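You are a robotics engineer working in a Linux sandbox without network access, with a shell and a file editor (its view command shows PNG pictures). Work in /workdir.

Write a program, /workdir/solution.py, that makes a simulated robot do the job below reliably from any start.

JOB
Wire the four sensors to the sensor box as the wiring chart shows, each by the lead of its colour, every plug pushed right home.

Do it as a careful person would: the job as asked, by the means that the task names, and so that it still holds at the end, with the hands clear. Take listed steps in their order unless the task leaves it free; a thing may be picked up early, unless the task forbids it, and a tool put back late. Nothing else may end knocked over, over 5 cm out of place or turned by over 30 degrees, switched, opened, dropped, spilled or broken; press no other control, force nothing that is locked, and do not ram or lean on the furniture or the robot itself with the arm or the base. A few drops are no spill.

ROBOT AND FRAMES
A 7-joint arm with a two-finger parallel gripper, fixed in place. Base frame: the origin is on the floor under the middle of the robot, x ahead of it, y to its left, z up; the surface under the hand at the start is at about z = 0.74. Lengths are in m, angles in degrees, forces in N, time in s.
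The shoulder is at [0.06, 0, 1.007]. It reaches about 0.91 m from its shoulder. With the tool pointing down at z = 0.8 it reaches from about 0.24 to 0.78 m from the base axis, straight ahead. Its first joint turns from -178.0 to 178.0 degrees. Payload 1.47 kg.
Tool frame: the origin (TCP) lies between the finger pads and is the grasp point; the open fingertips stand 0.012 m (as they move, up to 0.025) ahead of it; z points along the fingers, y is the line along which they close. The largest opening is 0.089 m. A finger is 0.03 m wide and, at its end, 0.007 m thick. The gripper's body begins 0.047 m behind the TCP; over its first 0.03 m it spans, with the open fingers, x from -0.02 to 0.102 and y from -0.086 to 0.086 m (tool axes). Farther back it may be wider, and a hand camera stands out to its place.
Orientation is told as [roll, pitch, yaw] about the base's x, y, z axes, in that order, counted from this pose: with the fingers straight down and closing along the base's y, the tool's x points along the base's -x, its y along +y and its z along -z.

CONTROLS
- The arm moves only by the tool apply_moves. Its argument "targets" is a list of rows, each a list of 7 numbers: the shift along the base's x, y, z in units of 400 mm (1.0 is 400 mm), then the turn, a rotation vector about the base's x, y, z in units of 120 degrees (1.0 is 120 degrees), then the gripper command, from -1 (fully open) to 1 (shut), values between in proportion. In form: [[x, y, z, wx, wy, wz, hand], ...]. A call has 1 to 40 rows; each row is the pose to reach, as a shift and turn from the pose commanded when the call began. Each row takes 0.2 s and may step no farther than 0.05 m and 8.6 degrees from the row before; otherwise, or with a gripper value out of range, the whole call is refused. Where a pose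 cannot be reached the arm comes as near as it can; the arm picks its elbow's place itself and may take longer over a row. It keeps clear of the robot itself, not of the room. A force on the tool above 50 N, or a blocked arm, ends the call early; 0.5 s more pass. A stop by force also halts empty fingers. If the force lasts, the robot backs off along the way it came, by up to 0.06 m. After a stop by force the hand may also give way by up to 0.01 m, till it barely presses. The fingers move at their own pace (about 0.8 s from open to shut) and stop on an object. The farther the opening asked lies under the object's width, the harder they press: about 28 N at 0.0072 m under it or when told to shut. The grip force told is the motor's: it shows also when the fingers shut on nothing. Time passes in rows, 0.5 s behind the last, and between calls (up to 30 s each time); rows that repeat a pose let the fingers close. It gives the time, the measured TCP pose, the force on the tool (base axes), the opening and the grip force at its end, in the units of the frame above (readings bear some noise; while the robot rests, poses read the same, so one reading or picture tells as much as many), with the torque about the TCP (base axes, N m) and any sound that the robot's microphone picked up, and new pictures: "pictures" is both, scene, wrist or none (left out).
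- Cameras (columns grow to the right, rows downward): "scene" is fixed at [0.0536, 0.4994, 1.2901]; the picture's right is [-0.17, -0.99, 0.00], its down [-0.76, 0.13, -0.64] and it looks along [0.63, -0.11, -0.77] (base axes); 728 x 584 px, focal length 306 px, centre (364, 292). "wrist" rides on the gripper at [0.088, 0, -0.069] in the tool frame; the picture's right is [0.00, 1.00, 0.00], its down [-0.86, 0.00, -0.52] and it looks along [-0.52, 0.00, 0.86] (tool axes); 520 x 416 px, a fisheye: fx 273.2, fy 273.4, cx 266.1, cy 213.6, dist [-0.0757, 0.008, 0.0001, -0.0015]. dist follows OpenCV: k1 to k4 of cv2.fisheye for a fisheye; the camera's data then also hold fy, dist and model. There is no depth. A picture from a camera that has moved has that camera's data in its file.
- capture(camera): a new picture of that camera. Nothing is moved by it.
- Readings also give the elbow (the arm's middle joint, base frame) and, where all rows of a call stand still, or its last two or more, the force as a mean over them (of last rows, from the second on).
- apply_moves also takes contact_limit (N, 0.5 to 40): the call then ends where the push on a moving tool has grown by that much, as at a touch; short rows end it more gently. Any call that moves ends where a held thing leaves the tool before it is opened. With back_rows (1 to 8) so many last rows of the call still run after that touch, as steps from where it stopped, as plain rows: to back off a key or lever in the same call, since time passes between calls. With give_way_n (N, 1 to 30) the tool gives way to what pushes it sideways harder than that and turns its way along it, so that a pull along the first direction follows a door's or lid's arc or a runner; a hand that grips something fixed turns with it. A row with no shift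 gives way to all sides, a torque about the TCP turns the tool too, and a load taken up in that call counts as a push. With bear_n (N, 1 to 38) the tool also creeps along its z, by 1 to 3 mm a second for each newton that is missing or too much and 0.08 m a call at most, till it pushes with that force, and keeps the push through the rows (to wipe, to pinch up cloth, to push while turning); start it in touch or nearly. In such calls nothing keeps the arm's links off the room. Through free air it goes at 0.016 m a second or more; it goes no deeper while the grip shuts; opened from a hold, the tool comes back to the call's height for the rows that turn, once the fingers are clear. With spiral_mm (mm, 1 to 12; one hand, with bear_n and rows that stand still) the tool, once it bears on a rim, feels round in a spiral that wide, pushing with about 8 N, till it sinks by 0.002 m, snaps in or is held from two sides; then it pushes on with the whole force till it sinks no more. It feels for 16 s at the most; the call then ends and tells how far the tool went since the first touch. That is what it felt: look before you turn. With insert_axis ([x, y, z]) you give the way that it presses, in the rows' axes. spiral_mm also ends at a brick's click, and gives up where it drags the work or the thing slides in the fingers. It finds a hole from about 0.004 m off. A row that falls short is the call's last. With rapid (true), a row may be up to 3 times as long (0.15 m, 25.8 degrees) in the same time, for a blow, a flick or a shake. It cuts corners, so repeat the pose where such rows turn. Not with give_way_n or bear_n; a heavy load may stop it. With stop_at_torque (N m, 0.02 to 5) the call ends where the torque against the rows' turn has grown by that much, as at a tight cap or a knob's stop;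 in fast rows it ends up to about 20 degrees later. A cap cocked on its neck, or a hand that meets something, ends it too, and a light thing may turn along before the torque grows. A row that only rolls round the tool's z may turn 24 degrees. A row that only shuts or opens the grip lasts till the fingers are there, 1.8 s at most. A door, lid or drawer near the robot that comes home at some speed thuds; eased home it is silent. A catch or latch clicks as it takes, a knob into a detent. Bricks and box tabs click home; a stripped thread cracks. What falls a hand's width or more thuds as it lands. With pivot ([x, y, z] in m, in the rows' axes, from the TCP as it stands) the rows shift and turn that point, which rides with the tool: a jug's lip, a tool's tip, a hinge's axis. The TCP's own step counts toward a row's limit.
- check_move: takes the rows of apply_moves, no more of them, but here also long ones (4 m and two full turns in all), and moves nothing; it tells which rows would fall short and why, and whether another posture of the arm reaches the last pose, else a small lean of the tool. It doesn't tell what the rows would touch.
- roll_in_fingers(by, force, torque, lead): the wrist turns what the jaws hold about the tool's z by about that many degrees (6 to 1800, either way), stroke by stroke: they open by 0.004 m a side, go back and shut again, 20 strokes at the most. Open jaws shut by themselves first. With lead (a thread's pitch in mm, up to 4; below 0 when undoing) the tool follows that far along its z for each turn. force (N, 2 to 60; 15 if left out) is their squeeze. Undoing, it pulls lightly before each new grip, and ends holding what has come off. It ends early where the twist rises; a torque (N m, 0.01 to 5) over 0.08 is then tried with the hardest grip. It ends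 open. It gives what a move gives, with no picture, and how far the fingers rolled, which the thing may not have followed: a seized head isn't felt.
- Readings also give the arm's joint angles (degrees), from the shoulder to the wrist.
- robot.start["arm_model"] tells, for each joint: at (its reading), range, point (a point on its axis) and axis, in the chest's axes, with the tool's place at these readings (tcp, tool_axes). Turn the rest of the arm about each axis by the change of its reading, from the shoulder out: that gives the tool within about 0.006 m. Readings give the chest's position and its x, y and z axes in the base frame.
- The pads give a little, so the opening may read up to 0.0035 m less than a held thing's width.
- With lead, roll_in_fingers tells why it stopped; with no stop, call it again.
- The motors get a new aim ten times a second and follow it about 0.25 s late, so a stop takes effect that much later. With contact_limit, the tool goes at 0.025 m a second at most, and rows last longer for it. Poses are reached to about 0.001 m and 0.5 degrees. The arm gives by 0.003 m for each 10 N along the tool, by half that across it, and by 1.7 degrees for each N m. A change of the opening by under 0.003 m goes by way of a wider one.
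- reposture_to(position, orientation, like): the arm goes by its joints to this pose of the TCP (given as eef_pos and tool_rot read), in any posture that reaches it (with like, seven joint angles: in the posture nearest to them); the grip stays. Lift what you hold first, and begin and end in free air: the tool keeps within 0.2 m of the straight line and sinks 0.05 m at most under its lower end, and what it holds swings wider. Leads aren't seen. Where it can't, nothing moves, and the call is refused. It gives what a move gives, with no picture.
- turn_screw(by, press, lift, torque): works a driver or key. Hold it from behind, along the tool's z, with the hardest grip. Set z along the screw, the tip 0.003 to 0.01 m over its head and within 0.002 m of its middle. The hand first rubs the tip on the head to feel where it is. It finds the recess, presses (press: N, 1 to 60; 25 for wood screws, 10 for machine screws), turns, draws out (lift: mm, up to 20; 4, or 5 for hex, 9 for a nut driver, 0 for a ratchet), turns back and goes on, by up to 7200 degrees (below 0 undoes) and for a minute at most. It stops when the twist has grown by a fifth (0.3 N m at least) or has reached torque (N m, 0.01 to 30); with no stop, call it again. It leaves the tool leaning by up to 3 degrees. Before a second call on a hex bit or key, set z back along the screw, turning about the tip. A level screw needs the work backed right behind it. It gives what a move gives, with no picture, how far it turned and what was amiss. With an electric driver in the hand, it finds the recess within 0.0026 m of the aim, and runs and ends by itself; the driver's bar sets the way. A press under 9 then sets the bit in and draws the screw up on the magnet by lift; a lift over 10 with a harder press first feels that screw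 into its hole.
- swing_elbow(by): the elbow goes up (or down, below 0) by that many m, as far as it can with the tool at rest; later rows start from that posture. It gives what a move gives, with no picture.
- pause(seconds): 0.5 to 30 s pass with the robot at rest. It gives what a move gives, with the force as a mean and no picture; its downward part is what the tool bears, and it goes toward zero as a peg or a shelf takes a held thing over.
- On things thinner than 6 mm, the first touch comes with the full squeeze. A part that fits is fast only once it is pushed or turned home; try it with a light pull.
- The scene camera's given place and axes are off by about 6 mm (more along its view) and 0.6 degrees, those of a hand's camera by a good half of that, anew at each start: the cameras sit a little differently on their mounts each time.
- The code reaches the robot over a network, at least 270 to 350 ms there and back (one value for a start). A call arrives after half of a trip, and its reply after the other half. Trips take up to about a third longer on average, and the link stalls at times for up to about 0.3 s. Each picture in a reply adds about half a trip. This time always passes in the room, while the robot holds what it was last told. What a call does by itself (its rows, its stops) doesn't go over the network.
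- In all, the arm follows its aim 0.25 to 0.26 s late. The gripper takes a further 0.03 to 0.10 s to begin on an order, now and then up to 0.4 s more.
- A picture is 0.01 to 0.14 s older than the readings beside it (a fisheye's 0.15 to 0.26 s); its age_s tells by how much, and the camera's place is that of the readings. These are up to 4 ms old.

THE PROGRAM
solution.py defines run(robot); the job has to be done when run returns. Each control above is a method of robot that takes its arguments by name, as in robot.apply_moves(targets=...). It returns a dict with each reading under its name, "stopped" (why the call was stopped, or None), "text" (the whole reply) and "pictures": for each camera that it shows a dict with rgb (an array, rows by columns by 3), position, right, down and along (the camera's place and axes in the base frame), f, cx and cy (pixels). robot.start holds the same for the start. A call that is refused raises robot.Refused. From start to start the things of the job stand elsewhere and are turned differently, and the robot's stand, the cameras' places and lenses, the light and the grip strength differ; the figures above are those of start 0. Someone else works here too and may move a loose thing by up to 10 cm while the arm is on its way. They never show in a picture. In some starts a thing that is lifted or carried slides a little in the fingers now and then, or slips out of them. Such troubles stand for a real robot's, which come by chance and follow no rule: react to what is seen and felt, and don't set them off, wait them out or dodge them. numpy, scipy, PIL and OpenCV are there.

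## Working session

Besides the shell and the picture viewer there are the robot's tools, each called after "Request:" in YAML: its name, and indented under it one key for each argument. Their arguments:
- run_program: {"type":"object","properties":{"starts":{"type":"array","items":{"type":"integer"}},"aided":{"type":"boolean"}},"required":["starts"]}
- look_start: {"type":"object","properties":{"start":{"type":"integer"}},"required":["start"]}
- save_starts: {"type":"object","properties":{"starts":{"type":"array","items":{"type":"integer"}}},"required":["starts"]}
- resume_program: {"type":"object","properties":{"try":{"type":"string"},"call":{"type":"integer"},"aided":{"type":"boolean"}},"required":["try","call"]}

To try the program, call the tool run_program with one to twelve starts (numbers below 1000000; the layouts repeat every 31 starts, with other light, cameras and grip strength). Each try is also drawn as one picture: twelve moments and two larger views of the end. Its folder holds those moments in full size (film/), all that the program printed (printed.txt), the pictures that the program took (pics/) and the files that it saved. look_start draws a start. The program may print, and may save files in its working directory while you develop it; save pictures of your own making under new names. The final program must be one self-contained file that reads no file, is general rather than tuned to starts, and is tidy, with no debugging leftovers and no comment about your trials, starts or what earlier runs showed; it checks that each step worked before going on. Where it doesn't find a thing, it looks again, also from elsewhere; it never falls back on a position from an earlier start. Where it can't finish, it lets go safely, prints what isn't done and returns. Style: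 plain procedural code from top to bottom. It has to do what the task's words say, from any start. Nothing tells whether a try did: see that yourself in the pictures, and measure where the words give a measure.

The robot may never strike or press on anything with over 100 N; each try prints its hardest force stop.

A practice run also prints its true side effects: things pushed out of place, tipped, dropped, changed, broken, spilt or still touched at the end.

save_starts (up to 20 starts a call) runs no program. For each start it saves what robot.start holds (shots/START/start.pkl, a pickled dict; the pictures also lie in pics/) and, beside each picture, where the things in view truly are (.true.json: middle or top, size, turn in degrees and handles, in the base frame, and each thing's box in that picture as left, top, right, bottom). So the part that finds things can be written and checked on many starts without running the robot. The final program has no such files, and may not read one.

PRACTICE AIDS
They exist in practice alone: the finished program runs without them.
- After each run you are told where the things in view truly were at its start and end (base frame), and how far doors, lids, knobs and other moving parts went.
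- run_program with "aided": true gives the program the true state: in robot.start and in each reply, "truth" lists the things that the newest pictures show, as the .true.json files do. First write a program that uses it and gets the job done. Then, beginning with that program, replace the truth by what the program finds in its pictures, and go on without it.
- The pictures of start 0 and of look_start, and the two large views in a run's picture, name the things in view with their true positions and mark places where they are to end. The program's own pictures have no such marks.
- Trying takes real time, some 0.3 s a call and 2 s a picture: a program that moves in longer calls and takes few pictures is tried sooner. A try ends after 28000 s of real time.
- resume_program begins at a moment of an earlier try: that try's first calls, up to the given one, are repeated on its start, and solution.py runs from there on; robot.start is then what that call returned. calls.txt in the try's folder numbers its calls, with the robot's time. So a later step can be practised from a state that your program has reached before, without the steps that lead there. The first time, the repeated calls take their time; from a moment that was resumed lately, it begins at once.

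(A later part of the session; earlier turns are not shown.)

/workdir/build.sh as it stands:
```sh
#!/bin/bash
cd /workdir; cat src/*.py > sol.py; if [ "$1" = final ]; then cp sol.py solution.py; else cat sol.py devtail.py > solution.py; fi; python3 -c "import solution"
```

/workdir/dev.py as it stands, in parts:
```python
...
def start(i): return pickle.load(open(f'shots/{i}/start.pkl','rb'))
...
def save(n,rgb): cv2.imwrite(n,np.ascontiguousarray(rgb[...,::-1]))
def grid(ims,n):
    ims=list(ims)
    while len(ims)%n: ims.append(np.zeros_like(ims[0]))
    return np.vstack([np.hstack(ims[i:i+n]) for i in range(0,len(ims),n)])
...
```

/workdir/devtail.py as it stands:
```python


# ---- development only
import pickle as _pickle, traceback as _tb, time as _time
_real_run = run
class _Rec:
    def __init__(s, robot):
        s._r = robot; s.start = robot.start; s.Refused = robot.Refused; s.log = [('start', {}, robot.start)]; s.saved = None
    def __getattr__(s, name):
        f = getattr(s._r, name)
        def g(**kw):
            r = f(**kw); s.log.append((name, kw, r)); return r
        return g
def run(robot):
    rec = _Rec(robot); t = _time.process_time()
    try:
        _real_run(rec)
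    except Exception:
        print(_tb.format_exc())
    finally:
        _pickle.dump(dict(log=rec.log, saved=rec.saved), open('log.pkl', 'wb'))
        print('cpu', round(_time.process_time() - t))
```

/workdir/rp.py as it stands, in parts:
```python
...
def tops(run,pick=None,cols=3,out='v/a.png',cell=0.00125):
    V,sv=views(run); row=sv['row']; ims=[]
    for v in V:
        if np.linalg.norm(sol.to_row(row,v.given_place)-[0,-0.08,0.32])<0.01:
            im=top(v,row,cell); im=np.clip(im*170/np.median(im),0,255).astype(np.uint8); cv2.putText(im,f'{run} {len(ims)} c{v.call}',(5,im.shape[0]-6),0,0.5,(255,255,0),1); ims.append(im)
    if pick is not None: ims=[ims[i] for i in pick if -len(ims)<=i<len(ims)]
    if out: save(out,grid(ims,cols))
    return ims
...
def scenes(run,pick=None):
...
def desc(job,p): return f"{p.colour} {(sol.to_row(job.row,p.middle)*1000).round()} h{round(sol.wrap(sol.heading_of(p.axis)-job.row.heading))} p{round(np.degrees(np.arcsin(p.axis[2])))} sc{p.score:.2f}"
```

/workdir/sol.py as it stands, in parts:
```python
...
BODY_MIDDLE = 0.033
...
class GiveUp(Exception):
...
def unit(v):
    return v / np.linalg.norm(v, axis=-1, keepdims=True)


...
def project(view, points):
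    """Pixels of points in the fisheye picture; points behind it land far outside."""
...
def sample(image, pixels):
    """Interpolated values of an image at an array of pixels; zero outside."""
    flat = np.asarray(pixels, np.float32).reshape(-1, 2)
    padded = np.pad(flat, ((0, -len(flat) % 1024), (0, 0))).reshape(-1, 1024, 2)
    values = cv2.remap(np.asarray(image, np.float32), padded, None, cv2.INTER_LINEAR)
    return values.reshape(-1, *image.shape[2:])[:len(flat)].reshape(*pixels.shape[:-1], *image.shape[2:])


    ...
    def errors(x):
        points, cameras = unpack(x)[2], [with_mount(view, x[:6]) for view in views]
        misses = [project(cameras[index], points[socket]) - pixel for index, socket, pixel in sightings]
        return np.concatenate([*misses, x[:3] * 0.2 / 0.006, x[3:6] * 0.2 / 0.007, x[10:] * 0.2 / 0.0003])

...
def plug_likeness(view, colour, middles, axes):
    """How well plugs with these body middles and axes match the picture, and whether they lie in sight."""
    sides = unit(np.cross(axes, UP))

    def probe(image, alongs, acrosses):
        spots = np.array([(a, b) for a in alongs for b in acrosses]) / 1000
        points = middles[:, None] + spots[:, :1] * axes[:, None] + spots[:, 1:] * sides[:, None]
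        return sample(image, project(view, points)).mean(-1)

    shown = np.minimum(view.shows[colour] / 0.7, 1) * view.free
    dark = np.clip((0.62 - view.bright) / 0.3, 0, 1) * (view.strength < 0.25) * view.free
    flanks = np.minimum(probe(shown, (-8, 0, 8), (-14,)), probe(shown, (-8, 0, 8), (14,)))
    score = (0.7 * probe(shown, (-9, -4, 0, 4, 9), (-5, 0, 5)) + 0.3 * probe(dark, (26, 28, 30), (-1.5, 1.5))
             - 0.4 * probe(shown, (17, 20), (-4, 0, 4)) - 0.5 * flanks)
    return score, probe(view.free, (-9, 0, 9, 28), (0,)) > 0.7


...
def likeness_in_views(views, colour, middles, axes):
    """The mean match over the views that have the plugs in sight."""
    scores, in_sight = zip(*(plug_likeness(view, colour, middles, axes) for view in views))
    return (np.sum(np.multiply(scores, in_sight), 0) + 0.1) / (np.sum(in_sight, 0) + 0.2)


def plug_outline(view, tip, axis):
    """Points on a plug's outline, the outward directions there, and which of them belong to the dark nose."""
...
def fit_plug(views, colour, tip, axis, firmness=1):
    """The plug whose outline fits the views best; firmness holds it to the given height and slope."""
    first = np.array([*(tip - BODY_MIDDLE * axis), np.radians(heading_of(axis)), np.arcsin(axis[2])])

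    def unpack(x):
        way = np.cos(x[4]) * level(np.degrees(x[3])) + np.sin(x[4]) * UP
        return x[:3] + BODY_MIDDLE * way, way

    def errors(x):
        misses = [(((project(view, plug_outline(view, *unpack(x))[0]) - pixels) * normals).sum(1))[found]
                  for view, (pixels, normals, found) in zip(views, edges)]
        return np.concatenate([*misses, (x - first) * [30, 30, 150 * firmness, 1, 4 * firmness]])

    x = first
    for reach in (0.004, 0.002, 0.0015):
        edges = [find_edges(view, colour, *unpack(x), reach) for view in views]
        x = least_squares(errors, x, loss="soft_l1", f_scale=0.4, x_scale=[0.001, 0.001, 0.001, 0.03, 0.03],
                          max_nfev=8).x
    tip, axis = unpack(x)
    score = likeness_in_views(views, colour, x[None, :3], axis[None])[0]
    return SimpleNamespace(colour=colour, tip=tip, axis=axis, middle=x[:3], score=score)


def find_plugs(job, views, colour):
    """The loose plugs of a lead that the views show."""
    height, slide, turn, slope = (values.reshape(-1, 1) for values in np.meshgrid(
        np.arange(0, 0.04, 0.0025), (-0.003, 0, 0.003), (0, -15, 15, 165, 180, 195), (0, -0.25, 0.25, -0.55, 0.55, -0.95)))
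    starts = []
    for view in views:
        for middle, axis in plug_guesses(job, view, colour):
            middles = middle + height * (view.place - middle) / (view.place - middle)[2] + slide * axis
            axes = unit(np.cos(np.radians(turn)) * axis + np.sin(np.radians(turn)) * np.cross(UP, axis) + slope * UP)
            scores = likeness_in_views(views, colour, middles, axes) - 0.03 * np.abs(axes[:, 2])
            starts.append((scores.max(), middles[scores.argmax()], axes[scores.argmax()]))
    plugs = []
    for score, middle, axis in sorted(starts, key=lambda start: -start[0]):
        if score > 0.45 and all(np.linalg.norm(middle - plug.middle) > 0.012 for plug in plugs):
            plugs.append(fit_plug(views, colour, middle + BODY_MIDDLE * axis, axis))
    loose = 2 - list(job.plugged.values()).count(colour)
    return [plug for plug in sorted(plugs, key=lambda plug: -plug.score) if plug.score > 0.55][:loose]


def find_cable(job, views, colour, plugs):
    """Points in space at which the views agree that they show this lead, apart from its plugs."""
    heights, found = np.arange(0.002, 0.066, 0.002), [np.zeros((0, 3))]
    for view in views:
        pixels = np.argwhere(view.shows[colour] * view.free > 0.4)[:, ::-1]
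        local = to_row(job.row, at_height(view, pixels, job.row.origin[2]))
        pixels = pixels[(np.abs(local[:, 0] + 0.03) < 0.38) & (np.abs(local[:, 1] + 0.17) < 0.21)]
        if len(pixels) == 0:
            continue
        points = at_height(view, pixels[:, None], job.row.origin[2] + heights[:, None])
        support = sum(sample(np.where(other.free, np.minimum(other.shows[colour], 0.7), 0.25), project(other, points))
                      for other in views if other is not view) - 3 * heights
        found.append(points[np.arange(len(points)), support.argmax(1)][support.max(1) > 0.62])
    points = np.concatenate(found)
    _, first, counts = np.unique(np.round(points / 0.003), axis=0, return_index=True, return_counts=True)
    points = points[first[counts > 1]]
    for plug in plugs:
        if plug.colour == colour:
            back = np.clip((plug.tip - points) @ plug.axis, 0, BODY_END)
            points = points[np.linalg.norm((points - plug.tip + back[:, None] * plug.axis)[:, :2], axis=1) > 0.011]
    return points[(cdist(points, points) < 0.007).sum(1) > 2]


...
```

View /workdir/v/a.png

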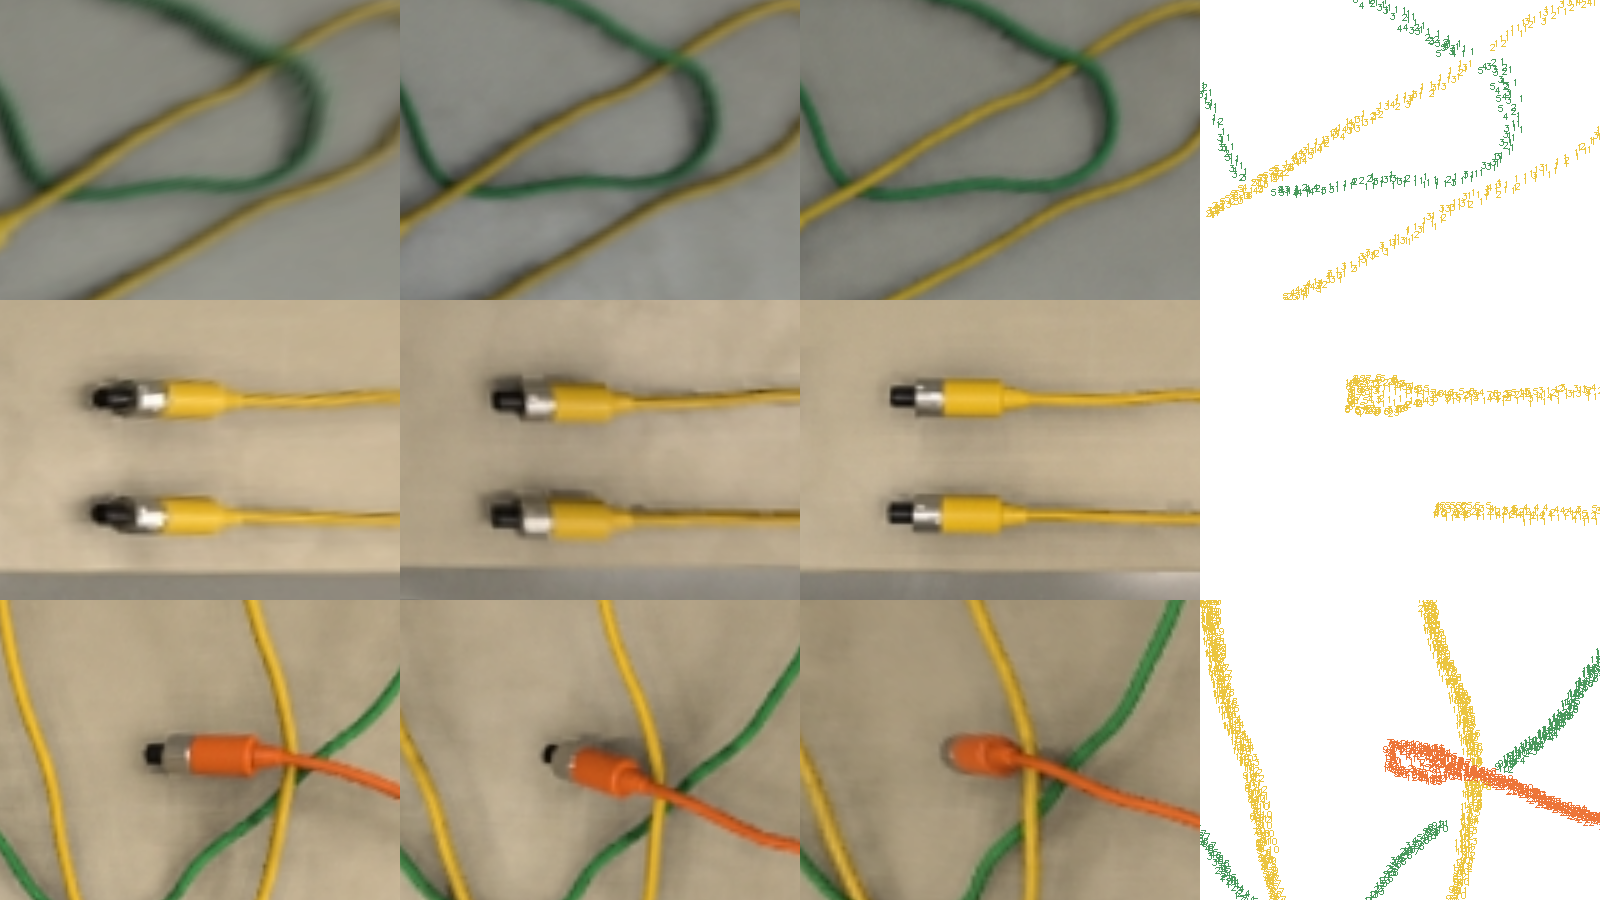

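```bash
cd /workdir && python3 - <<'EOF'
s=open('src/50_plugs.py').read()
s=s.replace('''    return score, probe(view.free, (-9, 0, 9, 28), (0,)) > 0.7
''','''    end_on = np.abs((unit(view.place - middles) * axes).sum(-1)) > 0.8
    return score, (probe(view.free, (-9, 0, 9, 28), (0,)) > 0.7) & ~end_on
''')
a=s.index('    plugs = []\n'); b=s.index('def find_cable')
s=s[:a]+'''    fitted, plugs = [], []
    for score, middle, axis in sorted(starts, key=lambda start: -start[0]):
        if score > 0.45 and all(np.linalg.norm(middle - plug.middle) > 0.008 for plug in fitted):
            fitted.append(fit_plug(views, colour, middle + BODY_MIDDLE * axis, axis))
    for plug in sorted(fitted, key=lambda plug: -plug.score):
        if plug.score > 0.55 and all(np.linalg.norm(plug.middle - other.middle) > 0.012 for other in plugs):
            plugs.append(plug)
    return plugs[:2 - list(job.plugged.values()).count(colour)]


'''+s[b:]
open('src/50_plugs.py','w').write(s)
EOF
./build.sh
cat > t.py <<'EOF'
from rp import *
from sol import *
import time
for run in ('010_start0','010_start15','010_start20','010_start10'):
    for n,job,sc in scenes(run):
        print(run[4:],n,len(sc.plugs)+len(job.plugged),[desc(job,p) for p in sc.plugs if p.score<0.72],end='; ')
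    print()
EOF
python3 t.py | sed 's/ \[\]//g; s/start[0-9]* //g'
```

```text
0 8; 1 8; 2 8; 3 8; 4 7; 5 8 ['purple [ -83. -218.   26.] h-90 p50 sc0.69', 'orange [-11. -57.  21.] h46 p-32 sc0.66']; 6 8 ['orange [-11. -57.  21.] h46 p-32 sc0.66']; 7 8; 8 7; 9 8; 10 8; 11 8; 12 8; 13 8; 14 8; 15 8; 
0 8; 1 6; 2 5; 3 6 ['purple [ -89. -150.    8.] h-78 p-2 sc0.63']; 4 6 ['purple [ -89. -150.    7.] h-78 p-3 sc0.62']; 5 6 ['purple [ -77. -131.    7.] h63 p-2 sc0.71']; 6 6; 7 6; 
0 8; 1 6; 2 6 ['orange [ -11. -155.   15.] h-59 p-14 sc0.59']; 3 6 ['purple [-124. -153.    8.] h-89 p1 sc0.70', 'orange [ -23. -100.    9.] h-67 p-19 sc0.61']; 4 4; 5 4; 
0 8; 1 8; 2 8; 3 8 ['yellow [ -21. -123.   14.] h-26 p-35 sc0.68']; 4 8; 5 8; 6 8 ['orange [-77. -39.   7.] h-55 p-1 sc0.71']; 7 8 ['orange [-77. -38.   7.] h-41 p-18 sc0.60']; 8 8; 9 8 ['orange [ -63. -126.   21.] h79 p-34 sc0.62']; 10 8 ['orange [ -76. -125.   12.] h75 p-16 sc0.70']; 11 8; 
```

```bash
cd /workdir && python3 - <<'EOF'
s=open('src/50_plugs.py').read()
s=s.replace('''    return SimpleNamespace(colour=colour, tip=tip, axis=axis, middle=x[:3], score=score)
''','''    visible = sum(sample(view.free, project(view, plug_outline(view, tip, axis)[0])).sum() for view in views)
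    agreement = np.exp(-(errors(x)[:-5] / 0.9) ** 2).sum() / max(visible, 20)
    return SimpleNamespace(colour=colour, tip=tip, axis=axis, middle=x[:3], score=(score + agreement) / 2, parts=(score, agreement))
''')
s=s.replace('''            scores = likeness_in_views(views, colour, middles, axes) - 0.03 * np.abs(axes[:, 2])
            starts.append((scores.max(), middles[scores.argmax()], axes[scores.argmax()]))
''','''            scores = likeness_in_views(views, colour, middles, axes)
            for best in {np.argmax(scores - 0.1 * np.abs(axes[:, 2])), np.argmax(scores - np.abs(axes[:, 2]))}:
                starts.append((scores[best], middles[best], axes[best]))
''')
s=s.replace('''        if score > 0.45 and all(np.linalg.norm(middle - plug.middle) > 0.008 for plug in fitted):
''','''        if score > 0.42 and all(np.linalg.norm(middle - plug.middle) > 0.006 or axis @ plug.axis < 0.96
                                for plug in fitted):
''').replace("plug.score > 0.55 and all(np.linalg.norm(plug.middle - other.middle) > 0.012 for other in plugs)","plug.score > 0.4 and all(plug_distance(plug, other) > 0.009 for other in plugs)")
s=s.replace('''def find_plugs(job''','''def plug_distance(first, second):
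    """How near the axes of two plugs' bodies come, seen from above."""
    along = np.linspace(-0.012, 0.012, 5)[:, None]
    return cdist((first.middle + along * first.axis)[:, :2], (second.middle + along * second.axis)[:, :2]).min()


def find_plugs(job''')
s=s.replace("return plugs[:2 - list(job.plugged.values()).count(colour)]","job.spare=getattr(job,'spare',[])+plugs[2 - list(job.plugged.values()).count(colour):]\n    return plugs[:2 - list(job.plugged.values()).count(colour)]")
open('src/50_plugs.py','w').write(s)
EOF
./build.sh
cat > t.py <<'EOF'
from rp import *
from sol import *
import time
for run in ('010_start0','010_start15','010_start20','010_start10'):
    for n,job,sc in scenes(run):
        print(run[4:],n,len(sc.plugs)+len(job.plugged),[desc(job,p)+str(np.round(p.parts,2)) for p in sc.plugs if p.score<0.68],['SPARE '+desc(job,p) for p in job.spare],end='; ')
    print(min(x[1] for x in job.seat.values()),job.seat)
EOF
time python3 t.py | sed 's/ \[\]//g; s/start[0-9]* //g; s/np.float64//g'
```

```text
0 8; 1 8; 2 8; 3 8 ['purple [-207. -116.    7.] h17 p0 sc0.56[0.51 0.61]']; 4 8 ['purple [-208. -116.    7.] h18 p-2 sc0.57[0.51 0.63]']; 5 8 ['purple [-207. -116.    7.] h18 p-2 sc0.57[0.52 0.62]']; 6 8 ['purple [-208. -116.    7.] h17 p-1 sc0.57[0.51 0.63]']; 7 8 ['purple [-208. -116.    7.] h17 p0 sc0.58[0.53 0.63]'] ['SPARE orange [  42. -159.   16.] h72 p-20 sc0.48', 'SPARE orange [ -27. -115.   15.] h-81 p-11 sc0.42', 'SPARE orange [   1. -128.   18.] h-145 p-9 sc0.41']; 8 8 ['purple [-207. -116.    7.] h18 p-2 sc0.57[0.5  0.63]'] ['SPARE orange [-15. -48.  41.] h9 p0 sc0.45', 'SPARE orange [  45. -146.    9.] h98 p-3 sc0.43']; 9 8 ['SPARE green [ -16. -124.   32.] h-53 p-44 sc0.41']; 10 8 ['SPARE green [ -14. -123.   31.] h-48 p-49 sc0.41', 'SPARE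 orange [  41. -141.   10.] h96 p-5 sc0.46', 'SPARE orange [  21. -124.   32.] h53 p-41 sc0.40']; 11 8; 12 8 ['SPARE yellow [-155.  -50.   41.] h-2 p3 sc0.44']; 13 8; 14 8; 15 8; 0.56 {0: ((0.3), (0.62)), 4: ((-1.0), (0.66)), 1: ((0.5), (0.68)), 2: ((-0.1), (0.56)), 6: ((-0.8), (0.61)), 5: ((0.4), (0.6)), 7: ((-0.4), (0.61)), 3: ((0.1), (0.6))}
0 8; 1 6; 2 6 ['purple [ -87. -155.    6.] h-67 p-3 sc0.48[0.52 0.45]']; 3 6 ['purple [ -89. -150.    8.] h-78 p-2 sc0.63[0.63 0.64]'] ['SPARE green [ -39. -127.   18.] h127 p-17 sc0.42']; 4 6 ['purple [ -89. -150.    7.] h-78 p-3 sc0.64[0.62 0.65]']; 5 6; 6 6; 7 6; 0.03 {0: ((0.6), (0.63)), 4: ((0.2), (0.64)), 1: ((0.0), (0.03)), 2: ((-5.2), (0.12)), 6: ((0.2), (0.58)), 5: ((0.8), (0.53)), 7: ((0.4), (0.61)), 3: ((0.5), (0.64))}
0 8; 1 6; 2 6 ['orange [ -11. -155.   15.] h-59 p-14 sc0.54[0.58 0.5 ]']; 3 6; 4 4; 5 4; 0.02 {0: ((-0.7), (0.61)), 4: ((-1.1), (0.63)), 1: ((0.0), (0.02)), 2: ((-1.7), (0.11)), 6: ((0.0), (0.03)), 5: ((-7.1), (0.13)), 7: ((-0.3), (0.59)), 3: ((-0.6), (0.64))}
0 8 ['SPARE orange [-326.  -26.    1.] h165 p-3 sc0.42']; 1 8 ['SPARE green [-102.  -68.   11.] h173 p-12 sc0.41', 'SPARE green [-123. -119.   13.] h-39 p-17 sc0.40']; 2 8; 3 8 ['yellow [ -24. -122.    9.] h-44 p-5 sc0.66[0.6  0.72]']; 4 8; 5 8; 6 8; 7 8; 8 8; 9 8; 10 8; 11 8 ['SPARE yellow [-154.  -52.   39.] h1 p4 sc0.41']; 0.59 {0: ((-0.9), (0.64)), 4: ((-1.2), (0.68)), 1: ((-0.7), (0.62)), 2: ((-0.8), (0.59)), 6: ((-0.5), (0.65)), 5: ((0.1), (0.67)), 7: ((-0.2), (0.61)), 3: ((-0.9), (0.62))}
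real	2m25.289s
user	2m24.500s
sys	0m1.138s
```

```bash
cd /workdir && sed -i 's/plug.score > 0.4 and all(plug_distance/plug.score > 0.5 and all(plug_distance/; /job.spare=/d; s/, parts=(score, agreement))/)/' src/50_plugs.py && ./build.sh
```

```text
(no output)
```

Request:
run_program:
  starts: [15,20,1,2,3,4,5,6]

```text
start 15: the program ran to its end; ended at 1108 s after 404 calls; force stops 0; side effects: none; picture: runs/012_start15/film.png
truly, at the start (base frame, m): green lead middle [0.541, 0.33, 0.744]; green plug middle [0.46, 0.401, 0.747], turned -121.0 degrees; green plug middle [0.483, 0.441, 0.747], turned 60.0 degrees; yellow lead middle [0.56, 0.266, 0.743]; yellow plug middle [0.433, 0.278, 0.747], turned 81.0 degrees; yellow plug middle [0.445, 0.322, 0.748], turned -14.0 degrees; purple lead middle [0.174, 0.51, 0.743]; purple plug middle [0.27, 0.424, 0.747], turned 60.0 degrees; purple plug middle [0.294, 0.463, 0.747], turned 61.0 degrees; orange lead middle [0.232, 0.572, 0.743]; orange plug middle [0.344, 0.51, 0.747], turned 73.0 degrees; orange plug middle [0.359, 0.553, 0.747], turned 72.0 degrees
truly, at the end (base frame, m): green lead middle [0.298, 0.499, 0.769]; green plug middle [0.459, 0.486, 0.78], turned -47.0 degrees; green plug middle [0.278, 0.665, 0.78], turned -42.0 degrees; yellow lead middle [0.283, 0.497, 0.769]; yellow plug middle [0.4, 0.545, 0.78], turned -45.0 degrees; yellow plug middle [0.338, 0.607, 0.779], turned -47.0 degrees; purple lead middle [0.431, 0.337, 0.762]; purple plug middle [0.549, 0.395, 0.781], turned 8.0 degrees; purple plug middle [0.487, 0.455, 0.778], turned 154.0 degrees; orange lead middle [0.443, 0.351, 0.769]; orange plug middle [0.609, 0.335, 0.781], turned 86.0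 degrees; orange plug middle [0.429, 0.515, 0.78], turned -46.0 degrees; blue case middle [0.679, 0.148, 0.748], turned -42.0 degrees; orange case middle [0.764, 0.233, 0.748], turned -49.0 degrees
truly, parts that move: brown mailer left inner wall turns from 90 (shut) to 0 (open) degrees: -0 at the start, -0 to -0 on the way, -0 at the end; brown mailer left wall top turns from 90 (shut) to 0 (open) degrees: -0 at the start, -0 to -0 on the way, -0 at the end
0 purple AIR [ -76. -195.    9.] -77 0.0 20 0
1 purple BOX 4 [  94. -115.    8.] 6 0.0 20 0
   peck 0 0.2 [ 1.9 -0.4 -1.6]
   peck 0 1.9 [-0.1  3.5  0.5]
2 orange TRAY [-83. -84.   7.] -63 0.0 20 0
3 orange BOX 2 [ 15. -87.   8.] 43 0.0 20 0
4 green DOOR [ 87. -74.   7.] 104 0.0 20 0
   short 0.013725075436121226
   not picked
5 green DOOR [ 87. -75.   8.] 105 0.0 20 0
   short 0.014725075436121227
   not picked
6 green DOOR [ 87. -76.   8.] 104 0.0 20 0
   short 0.012525075436121136
   not picked
7 green DOOR [ 87. -75.   8.] 105 0.0 20 0
   short 0.012725075436121225
   not picked
8 cable yellow [302. -44.   3.] 0.179 1 7.0
   cable 0.004 1.3
9 yellow FLOW [ 124. -135.    8.] -61 3.3 30 0
   no nose 0.0146
10 cable yellow [   8. -183.    5.] 0.115 1 3.5
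   cable 0.0041 2.7
11 yellow BOX 1 [ -46. -109.    7.] -62 0.0 20 0
   no nose 0.0147
   peck 0 0.2 [-0.8 -1.1 -1.2]
   peck 0 1.9 [-1.3 -1.4  1.6]
   peck 0 -1.5 [-0.1 -1.1 -3.1]
   peck 1.5 0.2 [ 1.  -1.3  0.2]
   peck -1.5 0.2 [-2.  -1.4  1. ]
   peck 0 3.6 [-0.8 -1.3  2.4]
   peck 0 -3.2 [ 0.1 -1.3 -3.4]
   peck 0 5.3 [-0.1 -1.2  4. ]
   peck 0 -4.9 [-0.1 -1.3 -5.7]
12 yellow BOX 1 [ -45. -168.    8.] -56 0.0 20 0
13 cable green [184. -87.   4.] 0.06 -1 2.2
   cable 0.0036 1.5
14 green DOOR [-243.  -78.    9.] 51 0.0 20 0
   no nose 0.0146
   peck 0 0.2 [-0.1  0.3 -0.6]
   peck 0 1.9 [-2.7  3.9  1.8]
15 cable green [  14. -179.    8.] 0.051 1 0.9
   cable 0.0036 2.7
16 green BOX 3 [ -26. -205.    8.] -131 0.0 20 0
8 [-1.1, -2.3, -0.4, -0.7, -0.7, -0.7, -1.7, -1.0] 0.56
cpu 93

start 20: the program ran to its end; ended at 904 s after 291 calls; force stops 0; side effects: none; picture: runs/012_start20/film.png
truly, at the start (base frame, m): green lead middle [0.694, 0.113, 0.745]; green plug middle [0.631, 0.224, 0.747], turned 21.0 degrees; green plug middle [0.678, 0.242, 0.747], turned 13.0 degrees; yellow lead middle [0.706, 0.085, 0.745]; yellow plug middle [0.578, 0.111, 0.748], turned 66.0 degrees; yellow plug middle [0.601, 0.154, 0.748], turned -19.0 degrees; purple lead middle [0.303, 0.418, 0.745]; purple plug middle [0.377, 0.311, 0.748], turned -66.0 degrees; purple plug middle [0.399, 0.34, 0.748], turned 16.0 degrees; orange lead middle [0.396, 0.354, 0.743]; orange plug middle [0.496, 0.273, 0.747], turned -119.0 degrees; orange plug middle [0.518, 0.314, 0.747], turned 60.0 degrees
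truly, at the end (base frame, m): green lead middle [0.448, 0.352, 0.775]; green plug middle [0.419, 0.523, 0.781], turned 146.0 degrees; green plug middle [0.6, 0.344, 0.78], turned -45.0 degrees; yellow lead middle [0.464, 0.323, 0.768]; yellow plug middle [0.479, 0.463, 0.78], turned -31.0 degrees; yellow plug middle [0.541, 0.403, 0.78], turned 129.0 degrees; purple lead middle [0.556, 0.248, 0.767]; purple plug middle [0.691, 0.253, 0.78], turned 136.0 degrees; purple plug middle [0.63, 0.315, 0.78], turned -45.0 degrees; orange lead middle [0.588, 0.252, 0.767]; orange plug middle [0.571, 0.374, 0.78], turned 129.0 degrees; orange plug middle [0.751, 0.193, 0.78], turned -52.0 degrees; blue case middle [0.82, 0.007, 0.748], turned -42.0 degrees; orange case middle [0.905, 0.092, 0.748], turned -49.0 degrees
truly, parts that move: brown mailer left inner wall turns from 90 (shut) to 0 (open) degrees: -0 at the start, -0 to -0 on the way, -0 at the end
0 yellow FLOW [ 175. -195.    9.] 116 0.0 20 0
1 yellow BOX 1 [ -46. -166.   11.] -63 2.4 30 0
2 purple AIR [-120. -189.    7.] -81 1.0 20 0
   carry stopped stopped in row 15: the force on the tool changed by as much as was asked; the commanded pose now lies on the row's line, as far along as the tool got
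3 purple AIR [  71. -105.    8.] -58 0.0 20 0
4 cable purple [-12. -89.   4.] 0.053 -1 1.9
   cable 0.0042 2.5
5 orange TRAY [ 74. -51.   8.] -26 0.0 20 0
6 purple BOX 4 [ 163. -133.    7.] -52 0.0 20 0
7 cable orange [  97. -162.    4.] 0.054 1 0.9
   cable 0.004 1.3
8 orange BOX 2 [ 138. -141.    7.] -36 0.0 20 0
   peck 0 0.2 [0.1 0.2 0.4]
   peck 0 1.9 [0.3 3.8 0.6]
9 cable green [ 204. -119.    3.] 0.062 1 1.3
   cable 0.0043 1.3
10 green DOOR [-189.  -94.    6.] 45 0.0 20 0
11 cable green [ -80. -198.   15.] 0.154 1 5.0
   cable 0.0033 -0.4
12 green BOX 3 [-85. -99.  14.] -39 1.0 30 0
8 [-1.8, -0.7, -0.0, -0.1, 0.8, 0.2, -1.3, -0.3] 0.52
cpu 77

start 1: the program ran to its end; ended at 1376 s after 453 calls; force stops 0; side effects: none; picture: runs/012_start1/film.png
truly, at the start (base frame, m): green lead middle [0.654, 0.123, 0.744]; green plug middle [0.602, 0.238, 0.747], turned -163.0 degrees; green plug middle [0.635, 0.25, 0.747], turned -164.0 degrees; yellow lead middle [0.578, 0.131, 0.745]; yellow plug middle [0.472, 0.199, 0.747], turned -132.0 degrees; yellow plug middle [0.499, 0.234, 0.747], turned -135.0 degrees; purple lead middle [0.307, 0.457, 0.743]; purple plug middle [0.346, 0.335, 0.747], turned 29.0 degrees; purple plug middle [0.387, 0.357, 0.747], turned -154.0 degrees; orange lead middle [0.485, 0.406, 0.743]; orange plug middle [0.551, 0.296, 0.747], turned 44.0 degrees; orange plug middle [0.586, 0.326, 0.747], turned 42.0 degrees
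truly, at the end (base frame, m): green lead middle [0.33, 0.367, 0.704]; green plug middle [0.42, 0.525, 0.78], turned -41.0 degrees; yellow lead middle [0.448, 0.279, 0.754]; yellow plug middle [0.423, 0.354, 0.748], turned 38.0 degrees; yellow plug middle [0.341, 0.396, 0.753], turned -160.0 degrees; purple lead middle [0.559, 0.22, 0.767]; purple plug middle [0.63, 0.314, 0.78], turned -48.0 degrees; purple plug middle [0.691, 0.253, 0.779], turned -46.0 degrees; orange lead middle [0.46, 0.381, 0.743]; orange plug middle [0.571, 0.317, 0.748], turned -129.0 degrees; orange plug middle [0.575, 0.336, 0.748], turned 60.0 degrees; wiring chart middle [0.76, 0.507, 0.873], turned -40.0 degrees; blue case middle [0.82, 0.007, 0.748], turned -42.0 degrees
truly, parts that move: brown mailer left inner wall turns from 90 (shut) to 0 (open) degrees: -0 at the start, -0 to -0 on the way, -0 at the end; brown mailer left wall top turns from 90 (shut) to 0 (open) degrees: -0 at the start, -0 to -0 on the way, -0 at the end
0 yellow FLOW [  39. -210.    8.] 93 0.0 20 0
1 purple AIR [-158. -201.    8.] -107 0.0 20 0
   no nose 0.0149
   peck 0 0.2 [ 0.   0.4 -0.6]
   peck 0 1.9 [0.9 0.5 1.6]
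   peck 0 -1.5 [ 1.1  0.5 -1.7]
   peck 1.5 0.2 [ 1.8  0.7 -0.3]
   peck -1.5 0.2 [-1.6  0.4 -1. ]
   peck 0 3.6 [1.  0.7 2.4]
   peck 0 -3.2 [ 0.2  0.5 -4.1]
   peck 0 5.3 [0.  0.3 5.1]
   peck 0 -4.9 [-0.1  0.4 -4.5]
2 purple AIR [ 122. -101.    8.] -33 0.0 20 0
3 green DOOR [ 62. -52.  12.] -49 5.4 30 12
   short 0.0073906977937633345
   not picked
4 green DOOR [ 62. -52.  11.] -49 3.9 30 0
   short 0.005065648702862191
   not picked
5 green DOOR [ 62. -52.  12.] -49 3.4 30 0
   short 0.0043014508695845555
   not picked
6 green DOOR [ 62. -52.  11.] -49 3.6 30 0
   short 0.0049310320575641775
   not picked
7 cable purple [ 154. -225.   12.] 0.224 1 7.8
   cable 0.0038 -0.1
8 cable yellow [-148.  -75.   33.] 0.068 1 1.5
   cable 0.0033 -2.2
9 cable yellow [-135. -119.   22.] 0.075 1 1.8
   cable 0.0035 -1.2
10 cable yellow [-141. -117.   22.] 0.073 1 2.2
   cable 0.0038 0.0
11 cable purple [  95. -196.   50.] 0.215 1 7.4
   cable 0.004 -0.9
12 cable yellow [-131. -148.   11.] 0.104 1 2.9
   cable 0.0036 2.1
13 cable purple [  99. -218.   32.] 0.198 1 6.7
   cable 0.0039 0.7
14 cable purple [  90. -219.   26.] 0.193 1 6.5
   cable 0.0034 0.7
15 purple AIR [  18. -232.    9.] -125 0.0 20 0
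16 purple BOX 4 [ 64. -61.  15.] 42 4.7 30 0
   short 0.004843984969965298
   not picked
17 purple BOX 4 [ 67. -64.  17.] 42 1.4 20 0
18 cable green [  15. -104.    4.] 0.07 1 1.6
   cable 0.0041 2.1
19 green DOOR [  -0. -110.    7.] -60 3.1 20 0
   short 0.012083235901559464
   not picked
20 green DOOR [  -1. -108.    7.] -58 1.0 20 0
21 cable yellow [-171. -143.    4.] 0.132 1 4.1
   cable 0.004 1.9
22 cable yellow [-165. -151.    4.] 0.136 1 4.4
   cable 0.0038 2.0
23 cable yellow [-166. -165.   16.] 0.116 1 3.4
   cable 0.0034 -1.4
3 [2.5, 0.2, -0.1, -0.7] 0.13
cpu 198

start 2: the program ran to its end; ended at 909 s after 322 calls; force stops 0; side effects: none; picture: runs/012_start2/film.png
truly, at the start (base frame, m): green lead middle [0.701, 0.224, 0.743]; green plug middle [0.582, 0.247, 0.747], turned -100.0 degrees; green plug middle [0.589, 0.292, 0.747], turned 82.0 degrees; yellow lead middle [0.56, 0.181, 0.743]; yellow plug middle [0.442, 0.231, 0.747], turned 61.0 degrees; yellow plug middle [0.467, 0.269, 0.747], turned 57.0 degrees; purple lead middle [0.305, 0.43, 0.743]; purple plug middle [0.377, 0.325, 0.747], turned 46.0 degrees; purple plug middle [0.41, 0.357, 0.747], turned 47.0 degrees; orange lead middle [0.426, 0.467, 0.743]; orange plug middle [0.489, 0.356, 0.747], turned 42.0 degrees; orange plug middle [0.525, 0.385, 0.747], turned 41.0 degrees; blue case middle [0.785, 0.042, 0.748], turned -42.0 degrees
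truly, at the end (base frame, m): green lead middle [0.403, 0.42, 0.779]; green plug middle [0.564, 0.379, 0.781], turned 140.0 degrees; green plug middle [0.384, 0.561, 0.78], turned 134.0 degrees; yellow lead middle [0.386, 0.383, 0.763]; yellow plug middle [0.444, 0.5, 0.78], turned -87.0 degrees; yellow plug middle [0.505, 0.439, 0.781], turned 154.0 degrees; purple lead middle [0.535, 0.235, 0.759]; purple plug middle [0.656, 0.289, 0.78], turned 150.0 degrees; purple plug middle [0.595, 0.35, 0.78], turned 138.0 degrees; orange lead middle [0.551, 0.243, 0.765]; orange plug middle [0.716, 0.228, 0.78], turned -167.0 degrees; orange plug middle [0.535, 0.409, 0.78], turned 135.0 degrees; blue case middle [0.785, 0.042, 0.748], turned -42.0 degrees; orange case middle [0.87, 0.127, 0.748], turned -49.0 degrees
truly, parts that move: brown mailer left inner wall turns from 90 (shut) to 0 (open) degrees: -0 at the start, -0 to -0 on the way, -0 at the end; brown mailer left wall top turns from 90 (shut) to 0 (open) degrees: -0 at the start, -0 to -0 on the way, -0 at the end
0 yellow FLOW [  45. -208.    8.] 102 0.0 20 0
1 yellow BOX 1 [ -32. -220.    7.] -81 0.0 20 0
   no nose 0.0148
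   peck 0 0.2 [-1.  -0.2 -0.5]
   peck 0 1.9 [ 0.4 -0.1  1.5]
   peck 0 -1.5 [-0.6 -0.1 -2.3]
   peck 1.5 0.2 [2.3 4.1 0. ]
2 cable purple [-120. -183.    5.] 0.029 1 0.0
   cable 0.004 2.7
3 purple AIR [ -36. -173.    9.] -90 0.0 20 0
4 purple BOX 4 [ 50. -66.   8.] 21 0.0 20 0
5 orange TRAY [-22. -87.   8.] -95 0.0 20 0
6 cable orange [  97. -182.   10.] 0.143 1 7.9
   cable 0.0041 4.1
7 orange BOX 2 [  23. -103.   10.] 53 0.0 20 0
8 cable green [185. -63.   7.] 0.04 1 0.4
   cable 0.004 2.5
9 green BOX 3 [-184. -216.    9.] 137 0.0 20 0
   peck 0 0.2 [-0.   0.4  0.5]
   peck 0 1.9 [-0.   1.   2.7]
   peck 0 -1.5 [-0.1 -0.2 -2.5]
   peck 1.5 0.2 [ 1.1  0.3 -0.4]
   peck -1.5 0.2 [-0.2  1.1  1.6]
   peck 0 3.6 [-0.6  4.   2.4]
10 cable green [ 108. -162.   14.] 0.052 1 3.6
   cable 0.0036 0.5
11 green DOOR [-267. -118.    7.] 19 0.0 20 0
   peck 0 0.2 [-0.1  0.2  0. ]
   peck 0 1.9 [-0.1  3.8  1.2]
8 [-1.8, -1.2, 0.8, 1.8, -0.0, -0.4, -0.9, -0.3] 0.54
cpu 62

start 3: the program ran to its end; ended at 945 s after 298 calls; force stops 0; side effects: none; picture: runs/012_start3/film.png
truly, at the start (base frame, m): green lead middle [0.62, 0.217, 0.743]; green plug middle [0.499, 0.254, 0.747], turned -116.0 degrees; green plug middle [0.517, 0.296, 0.747], turned 67.0 degrees; yellow lead middle [0.529, 0.097, 0.743]; yellow plug middle [0.424, 0.171, 0.747], turned 49.0 degrees; yellow plug middle [0.457, 0.203, 0.747], turned 45.0 degrees; purple lead middle [0.219, 0.471, 0.745]; purple plug middle [0.256, 0.351, 0.748], turned -1.0 degrees; purple plug middle [0.296, 0.376, 0.747], turned 44.0 degrees; orange lead middle [0.361, 0.458, 0.743]; orange plug middle [0.406, 0.34, 0.747], turned -159.0 degrees; orange plug middle [0.447, 0.361, 0.747], turned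 35.0 degrees
truly, at the end (base frame, m): green lead middle [0.354, 0.352, 0.758]; green plug middle [0.348, 0.525, 0.779], turned 137.0 degrees; green plug middle [0.521, 0.258, 0.748], turned 77.0 degrees; yellow lead middle [0.396, 0.362, 0.754]; yellow plug middle [0.404, 0.462, 0.778], turned 112.0 degrees; yellow plug middle [0.309, 0.455, 0.748], turned -132.0 degrees; purple lead middle [0.506, 0.273, 0.761]; purple plug middle [0.621, 0.253, 0.78], turned 131.0 degrees; purple plug middle [0.559, 0.315, 0.78], turned 136.0 degrees; orange lead middle [0.359, 0.464, 0.743]; orange plug middle [0.378, 0.339, 0.748], turned -158.0 degrees; orange plug middle [0.447, 0.361, 0.747], turned 37.0 degrees; wiring chart middle [0.792, 0.499, 0.873], turned -64.0 degrees
truly, parts that move: brown mailer left inner wall turns from 90 (shut) to 0 (open) degrees: -0 at the start, -0 to -0 on the way, -0 at the end; brown mailer left wall top turns from 90 (shut) to 0 (open) degrees: -0 at the start, -0 to -0 on the way, -0 at the end
0 yellow FLOW [  75. -215.    8.] 89 0.0 20 0
1 purple AIR [-182. -200.    8.] -123 0.0 20 0
2 purple BOX 4 [-148. -218.    7.] 100 0.0 20 0
3 cable yellow [-136.  -83.   39.] 0.076 1 1.8
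   cable 0.0035 0.9
4 cable yellow [-136.  -84.   33.] 0.07 1 1.6
   cable 0.0039 -1.0
5 yellow BOX 1 [-149.  -26.   41.] -11 0.0 20 0
   not picked
6 yellow BOX 1 [-149.  -28.   40.] -10 0.0 20 0
   not picked
7 yellow BOX 1 [-149.  -27.   39.] -9 0.0 20 0
   not picked
8 yellow BOX 1 [-149.  -29.   38.] -14 0.0 20 0
   carry stopped stopped in row 1: the force on the tool changed by as much as was asked; the commanded pose now lies on the row's line, as far along as the tool got
9 yellow BOX 1 [-148.  -28.   43.] -14 0.0 20 0
   not picked
10 yellow BOX 1 [-149.  -26.   44.] -1 0.0 20 0
   not picked
11 cable green [175. -71.   4.] 0.087 1 2.3
   cable 0.0039 0.8
12 green DOOR [-154. -164.    6.] 103 0.0 20 0
13 yellow BOX 1 [-147.  -23.   44.] -9 1.0 30 0
   not picked
14 yellow BOX 1 [-149.  -30.   42.] -12 0.0 20 0
   not picked
15 yellow BOX 1 [-147.  -24.   45.] -8 0.0 20 0
   not picked
16 yellow BOX 1 [-145.  -21.   46.] -15 1.5 20 12
   not picked
17 yellow BOX 1 [-149.  -26.   41.] 1 0.0 20 0
   not picked
18 yellow BOX 1 [-149.  -28.   43.] -5 0.0 20 0
   not picked
19 yellow BOX 1 [-146.  -20.   47.] -12 1.5 20 12
   not picked
20 cable yellow [-137.  -79.   39.] 0.08 1 2.0
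   cable 0.0036 -0.1
21 cable yellow [-141.  -78.   38.] 0.076 1 2.1
   cable 0.0036 0.9
22 yellow BOX 1 [-151.  -27.   35.] -8 0.0 20 0
   carry stopped stopped in row 1: the force on the tool changed by as much as was asked; the commanded pose now lies on the row's line, as far along as the tool got
23 yellow BOX 1 [-152.  -28.   37.] -5 0.0 20 0
   not picked
3 [-3.4, 0.0, 0.2, -1.6] 0.59
cpu 178

start 4: the program ran to its end; ended at 1498 s after 473 calls; force stops 0; side effects: none; picture: runs/012_start4/film.png
truly, at the start (base frame, m): green lead middle [0.657, 0.194, 0.743]; green plug middle [0.554, 0.27, 0.747], turned -140.0 degrees; green plug middle [0.587, 0.302, 0.747], turned 45.0 degrees; yellow lead middle [0.521, 0.159, 0.743]; yellow plug middle [0.44, 0.258, 0.747], turned 35.0 degrees; yellow plug middle [0.481, 0.28, 0.747], turned 30.0 degrees; purple lead middle [0.241, 0.423, 0.743]; purple plug middle [0.343, 0.345, 0.747], turned -117.0 degrees; purple plug middle [0.364, 0.386, 0.747], turned -117.0 degrees; orange lead middle [0.366, 0.526, 0.743]; orange plug middle [0.432, 0.417, 0.747], turned 44.0 degrees; orange plug middle [0.467, 0.447, 0.747], turned 42.0 degrees
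truly, at the end (base frame, m): green lead middle [0.372, 0.418, 0.781]; green plug middle [0.349, 0.595, 0.78], turned -49.0 degrees; green plug middle [0.529, 0.414, 0.779], turned -29.0 degrees; yellow lead middle [0.368, 0.408, 0.763]; yellow plug middle [0.408, 0.534, 0.78], turned -97.0 degrees; yellow plug middle [0.47, 0.474, 0.78], turned 139.0 degrees; purple lead middle [0.496, 0.315, 0.762]; purple plug middle [0.62, 0.324, 0.779], turned -43.0 degrees; purple plug middle [0.559, 0.385, 0.78], turned -52.0 degrees; orange lead middle [0.523, 0.293, 0.771]; orange plug middle [0.681, 0.264, 0.78], turned 135.0 degrees; orange plug middle [0.5, 0.445, 0.78], turned 133.0 degrees; orange case middle [0.834, 0.163, 0.748], turned -49.0 degrees; blue case middle [0.75, 0.078, 0.748], turned -42.0 degrees; brown mailer left inner wall middle [0.834, 0.016, 0.741], turned to -0.0 degrees (shut 90.0, open 0.0); brown mailer left wall top middle [0.855, -0.005, 0.741], turned to -0.0 degrees (shut 90.0, open 0.0)
truly, parts that move: brown mailer left inner wall turns from 90 (shut) to 0 (open) degrees: -0 at the start, -0 to -0 on the way, -0 at the end; brown mailer left wall top turns from 90 (shut) to 0 (open) degrees: -0 at the start, -0 to -0 on the way, -0 at the end
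0 yellow FLOW [  75. -192.    7.] 74 0.0 20 0
1 yellow BOX 1 [-11. -74.   9.] -28 1.6 20 0
2 cable purple [-122. -166.    5.] 0.023 1 0.3
   cable 0.0039 0.7
3 purple BOX 4 [ -40. -151.    9.] -98 2.5 20 0
4 cable purple [  25. -234.    5.] 0.206 1 7.0
   cable 0.0036 0.6
5 cable purple [  26. -223.   13.] 0.206 1 7.0
   cable 0.0039 0.4
6 cable purple [  39. -226.   17.] 0.201 1 6.8
   cable 0.0036 1.0
7 cable purple [  47. -235.    5.] 0.193 1 6.5
   cable 0.0034 0.9
8 cable purple [  29. -236.    5.] 0.19 1 6.4
   cable 0.0038 0.8
9 cable purple [  -9. -233.    8.] 0.187 1 6.3
   cable 0.0035 0.7
10 cable purple [  70. -219.    8.] 0.229 1 8.4
   cable 0.0039 0.6
11 purple BOX 4 [ 55. -29.  34.] -14 0.0 20 0
   no nose 0.0145
   peck 0 0.2 [-0.5  1.9 -1.3]
   push 8 37.2 [ 0.1 14.6  0.5] False
12 purple BOX 4 [ 54. -40.   8.] -7 0.0 20 0
13 purple AIR [ 233. -125.    7.] -83 0.0 20 0
14 green DOOR [ 146. -100.    8.] 90 2.2 30 0
15 cable green [ -10. -173.    6.] 0.039 1 0.4
   cable 0.0037 0.6
16 green BOX 3 [  73. -165.    6.] -90 5.0 20 -12
17 cable orange [-103.  -76.    6.] 0.029 1 0.1
   cable 0.0039 0.6
18 orange BOX 2 [-13. -79.   7.] -61 3.9 30 0
19 cable orange [ -71. -173.   13.] 0.192 1 62.6
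   cable 0.0 4.4
20 cable orange [ -73. -238.    4.] 0.114 1 15.4
   cable 0.0019 6.1
21 cable orange [ -69. -240.    4.] 0.11 1 15.2
   cable 0.0044 0.6
22 cable orange [ -46. -239.    4.] 0.13 1 13.3
   cable 0.0036 5.4
23 orange TRAY [ 121. -169.    7.] -172 0.0 20 0
8 [-1.4, -0.7, 1.3, 0.8, -0.2, -1.4, 1.0] 0.56
cpu 132

start 5: the program ran to its end; ended at 861 s after 283 calls; force stops 0; side effects: none; picture: runs/012_start5/film.png
truly, at the start (base frame, m): green lead middle [0.7, 0.196, 0.743]; green plug middle [0.583, 0.25, 0.747], turned -128.0 degrees; green plug middle [0.609, 0.288, 0.747], turned 56.0 degrees; yellow lead middle [0.62, 0.037, 0.742]; yellow plug middle [0.55, 0.145, 0.747], turned 22.0 degrees; yellow plug middle [0.593, 0.162, 0.747], turned 22.0 degrees; purple lead middle [0.333, 0.319, 0.742]; purple plug middle [0.44, 0.249, 0.747], turned -112.0 degrees; purple plug middle [0.458, 0.292, 0.747], turned -112.0 degrees; orange lead middle [0.398, 0.454, 0.743]; orange plug middle [0.484, 0.359, 0.747], turned 55.0 degrees; orange plug middle [0.512, 0.396, 0.747], turned 53.0 degrees
truly, at the end (base frame, m): green lead middle [0.434, 0.358, 0.766]; green plug middle [0.419, 0.525, 0.78], turned -44.0 degrees; green plug middle [0.6, 0.344, 0.78], turned 131.0 degrees; yellow lead middle [0.427, 0.341, 0.761]; yellow plug middle [0.479, 0.464, 0.78], turned -42.0 degrees; yellow plug middle [0.54, 0.403, 0.78], turned 136.0 degrees; purple lead middle [0.568, 0.203, 0.759]; purple plug middle [0.691, 0.253, 0.78], turned -41.0 degrees; purple plug middle [0.63, 0.315, 0.78], turned 135.0 degrees; orange lead middle [0.59, 0.206, 0.765]; orange plug middle [0.752, 0.193, 0.78], turned 135.0 degrees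; orange plug middle [0.571, 0.374, 0.78], turned 133.0 degrees; blue case middle [0.82, 0.007, 0.748], turned -42.0 degrees; orange case middle [0.905, 0.092, 0.748], turned -49.0 degrees
truly, parts that move: brown mailer left inner wall turns from 90 (shut) to 0 (open) degrees: -0 at the start, -0 to -0 on the way, -0 at the end
0 yellow FLOW [ 132. -196.    8.] 66 0.0 20 0
1 yellow BOX 1 [  92. -101.    7.] -52 0.0 20 0
2 purple AIR [ -42. -184.    8.] -55 4.4 30 0
   short 0.007453609555839624
   not picked
3 purple AIR [ -40. -186.    9.] -54 1.5 30 0
4 purple BOX 4 [  -5. -101.    7.] 33 0.0 20 0
   no nose 0.0147
5 cable orange [-122.  -95.    5.] 0.025 1 0.2
   cable 0.0036 1.9
6 cable orange [-110. -117.    4.] 0.05 1 0.8
   cable 0.0041 2.9
7 orange TRAY [ -14. -165.    8.] -99 0.0 20 0
8 orange BOX 2 [ 15. -66.  13.] 49 0.0 20 0
9 cable green [118. -64.   5.] 0.023 1 0.3
   cable 0.0036 1.9
10 green DOOR [-179. -154.    9.] 79 0.0 20 0
11 cable green [   6. -158.   15.] 0.044 1 0.5
   cable 0.0036 1.1
12 green BOX 3 [-183.  -87.    7.] -16 0.0 20 0
8 [-1.4, -1.3, -0.0, 0.6, -0.4, -0.3, -0.7, -1.0] 0.56
cpu 93

start 6: the program ran to its end; ended at 1072 s after 331 calls; force stops 0; side effects: none; picture: runs/012_start6/film.png
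truly, at the start (base frame, m): green lead middle [0.602, 0.065, 0.745]; green plug middle [0.53, 0.171, 0.748], turned -141.0 degrees; green plug middle [0.573, 0.189, 0.747], turned -157.0 degrees; yellow lead middle [0.537, 0.102, 0.743]; yellow plug middle [0.423, 0.154, 0.747], turned 52.0 degrees; yellow plug middle [0.447, 0.195, 0.747], turned 153.0 degrees; purple lead middle [0.215, 0.372, 0.743]; purple plug middle [0.276, 0.259, 0.747], turned 40.0 degrees; purple plug middle [0.312, 0.288, 0.747], turned -149.0 degrees; orange lead middle [0.354, 0.441, 0.743]; orange plug middle [0.401, 0.331, 0.747], turned 20.0 degrees; orange plug middle [0.445, 0.346, 0.747], turned 20.0 degrees; wiring chart middle [0.733, 0.455, 0.873], turned -34.0 degrees
truly, at the end (base frame, m): green lead middle [0.363, 0.287, 0.762]; green plug middle [0.349, 0.453, 0.781], turned 151.0 degrees; green plug middle [0.529, 0.274, 0.781], turned 144.0 degrees; yellow lead middle [0.347, 0.283, 0.76]; yellow plug middle [0.409, 0.394, 0.78], turned -30.0 degrees; yellow plug middle [0.47, 0.333, 0.78], turned 135.0 degrees; purple lead middle [0.528, 0.16, 0.771]; purple plug middle [0.619, 0.181, 0.779], turned 146.0 degrees; purple plug middle [0.559, 0.244, 0.78], turned 135.0 degrees; orange lead middle [0.532, 0.142, 0.769]; orange plug middle [0.681, 0.122, 0.78], turned 135.0 degrees; orange plug middle [0.5, 0.303, 0.78], turned 132.0 degrees; blue case middle [0.75, -0.064, 0.748], turned -42.0 degrees; orange case middle [0.834, 0.021, 0.748], turned -49.0 degrees
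truly, parts that move: brown mailer left inner wall turns from 90 (shut) to 0 (open) degrees: -0 at the start, -0 to -0 on the way, -0 at the end; brown mailer left wall top turns from 90 (shut) to 0 (open) degrees: -0 at the start, -0 to -0 on the way, -0 at the end
0 purple AIR [-155. -205.    6.] -96 0.0 20 0
1 green DOOR [100. -91.   9.] 73 3.5 20 0
   nose [-1.2  1.9 -0.4] 4.04 0.0148
2 green BOX 3 [  1. -50.   7.] -42 0.0 20 0
3 yellow FLOW [  14. -180.    8.] 101 0.0 20 0
4 cable yellow [  28. -146.    9.] 0.043 1 0.5
   cable 0.0035 -1.1
5 yellow BOX 1 [  51. -141.    7.] -10 0.0 20 0
6 cable purple [ 160. -229.    9.] 0.219 1 7.6
   cable 0.0036 -0.5
7 cable purple [  95. -200.   51.] 0.224 1 7.8
   cable 0.0038 0.6
8 cable purple [  95. -193.   48.] 0.227 1 8.4
   cable 0.0035 -0.2
9 cable purple [215. -69.  11.] 0.088 1 2.3
   cable 0.0038 1.6
10 purple BOX 4 [  91. -214.    8.] 174 0.0 20 0
11 cable orange [-309.  -11.    2.] 0.21 1 7.2
   cable 0.0045 0.9
12 cable orange [ 234. -119.   10.] 0.107 1 3.1
   cable 0.0037 -1.3
13 orange BOX 2 [ 101. -170.    8.] 105 0.0 20 0
14 cable orange [ 139. -154.   27.] 0.042 1 0.5
   cable 0.0034 0.2
15 orange TRAY [ 173. -189.    7.] 165 0.0 20 0
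8 [-0.9, -0.2, -0.3, 0.4, 0.3, 1.7, 0.3, 0.6] 0.56
cpu 90
```

```bash
cd /workdir && python3 -c "
from rp import *
a=tops('012_start1',pick=(0,1,2,3,7,8,9,11,12,13,15,16,18,19,21,23),out=None,cell=0.0017)+tops('012_start3',pick=(0,1,2,3,4,5,11,13),out=None,cell=0.0017)
save('v/a.png',grid(a,4))"
```

```text
(no output)
```

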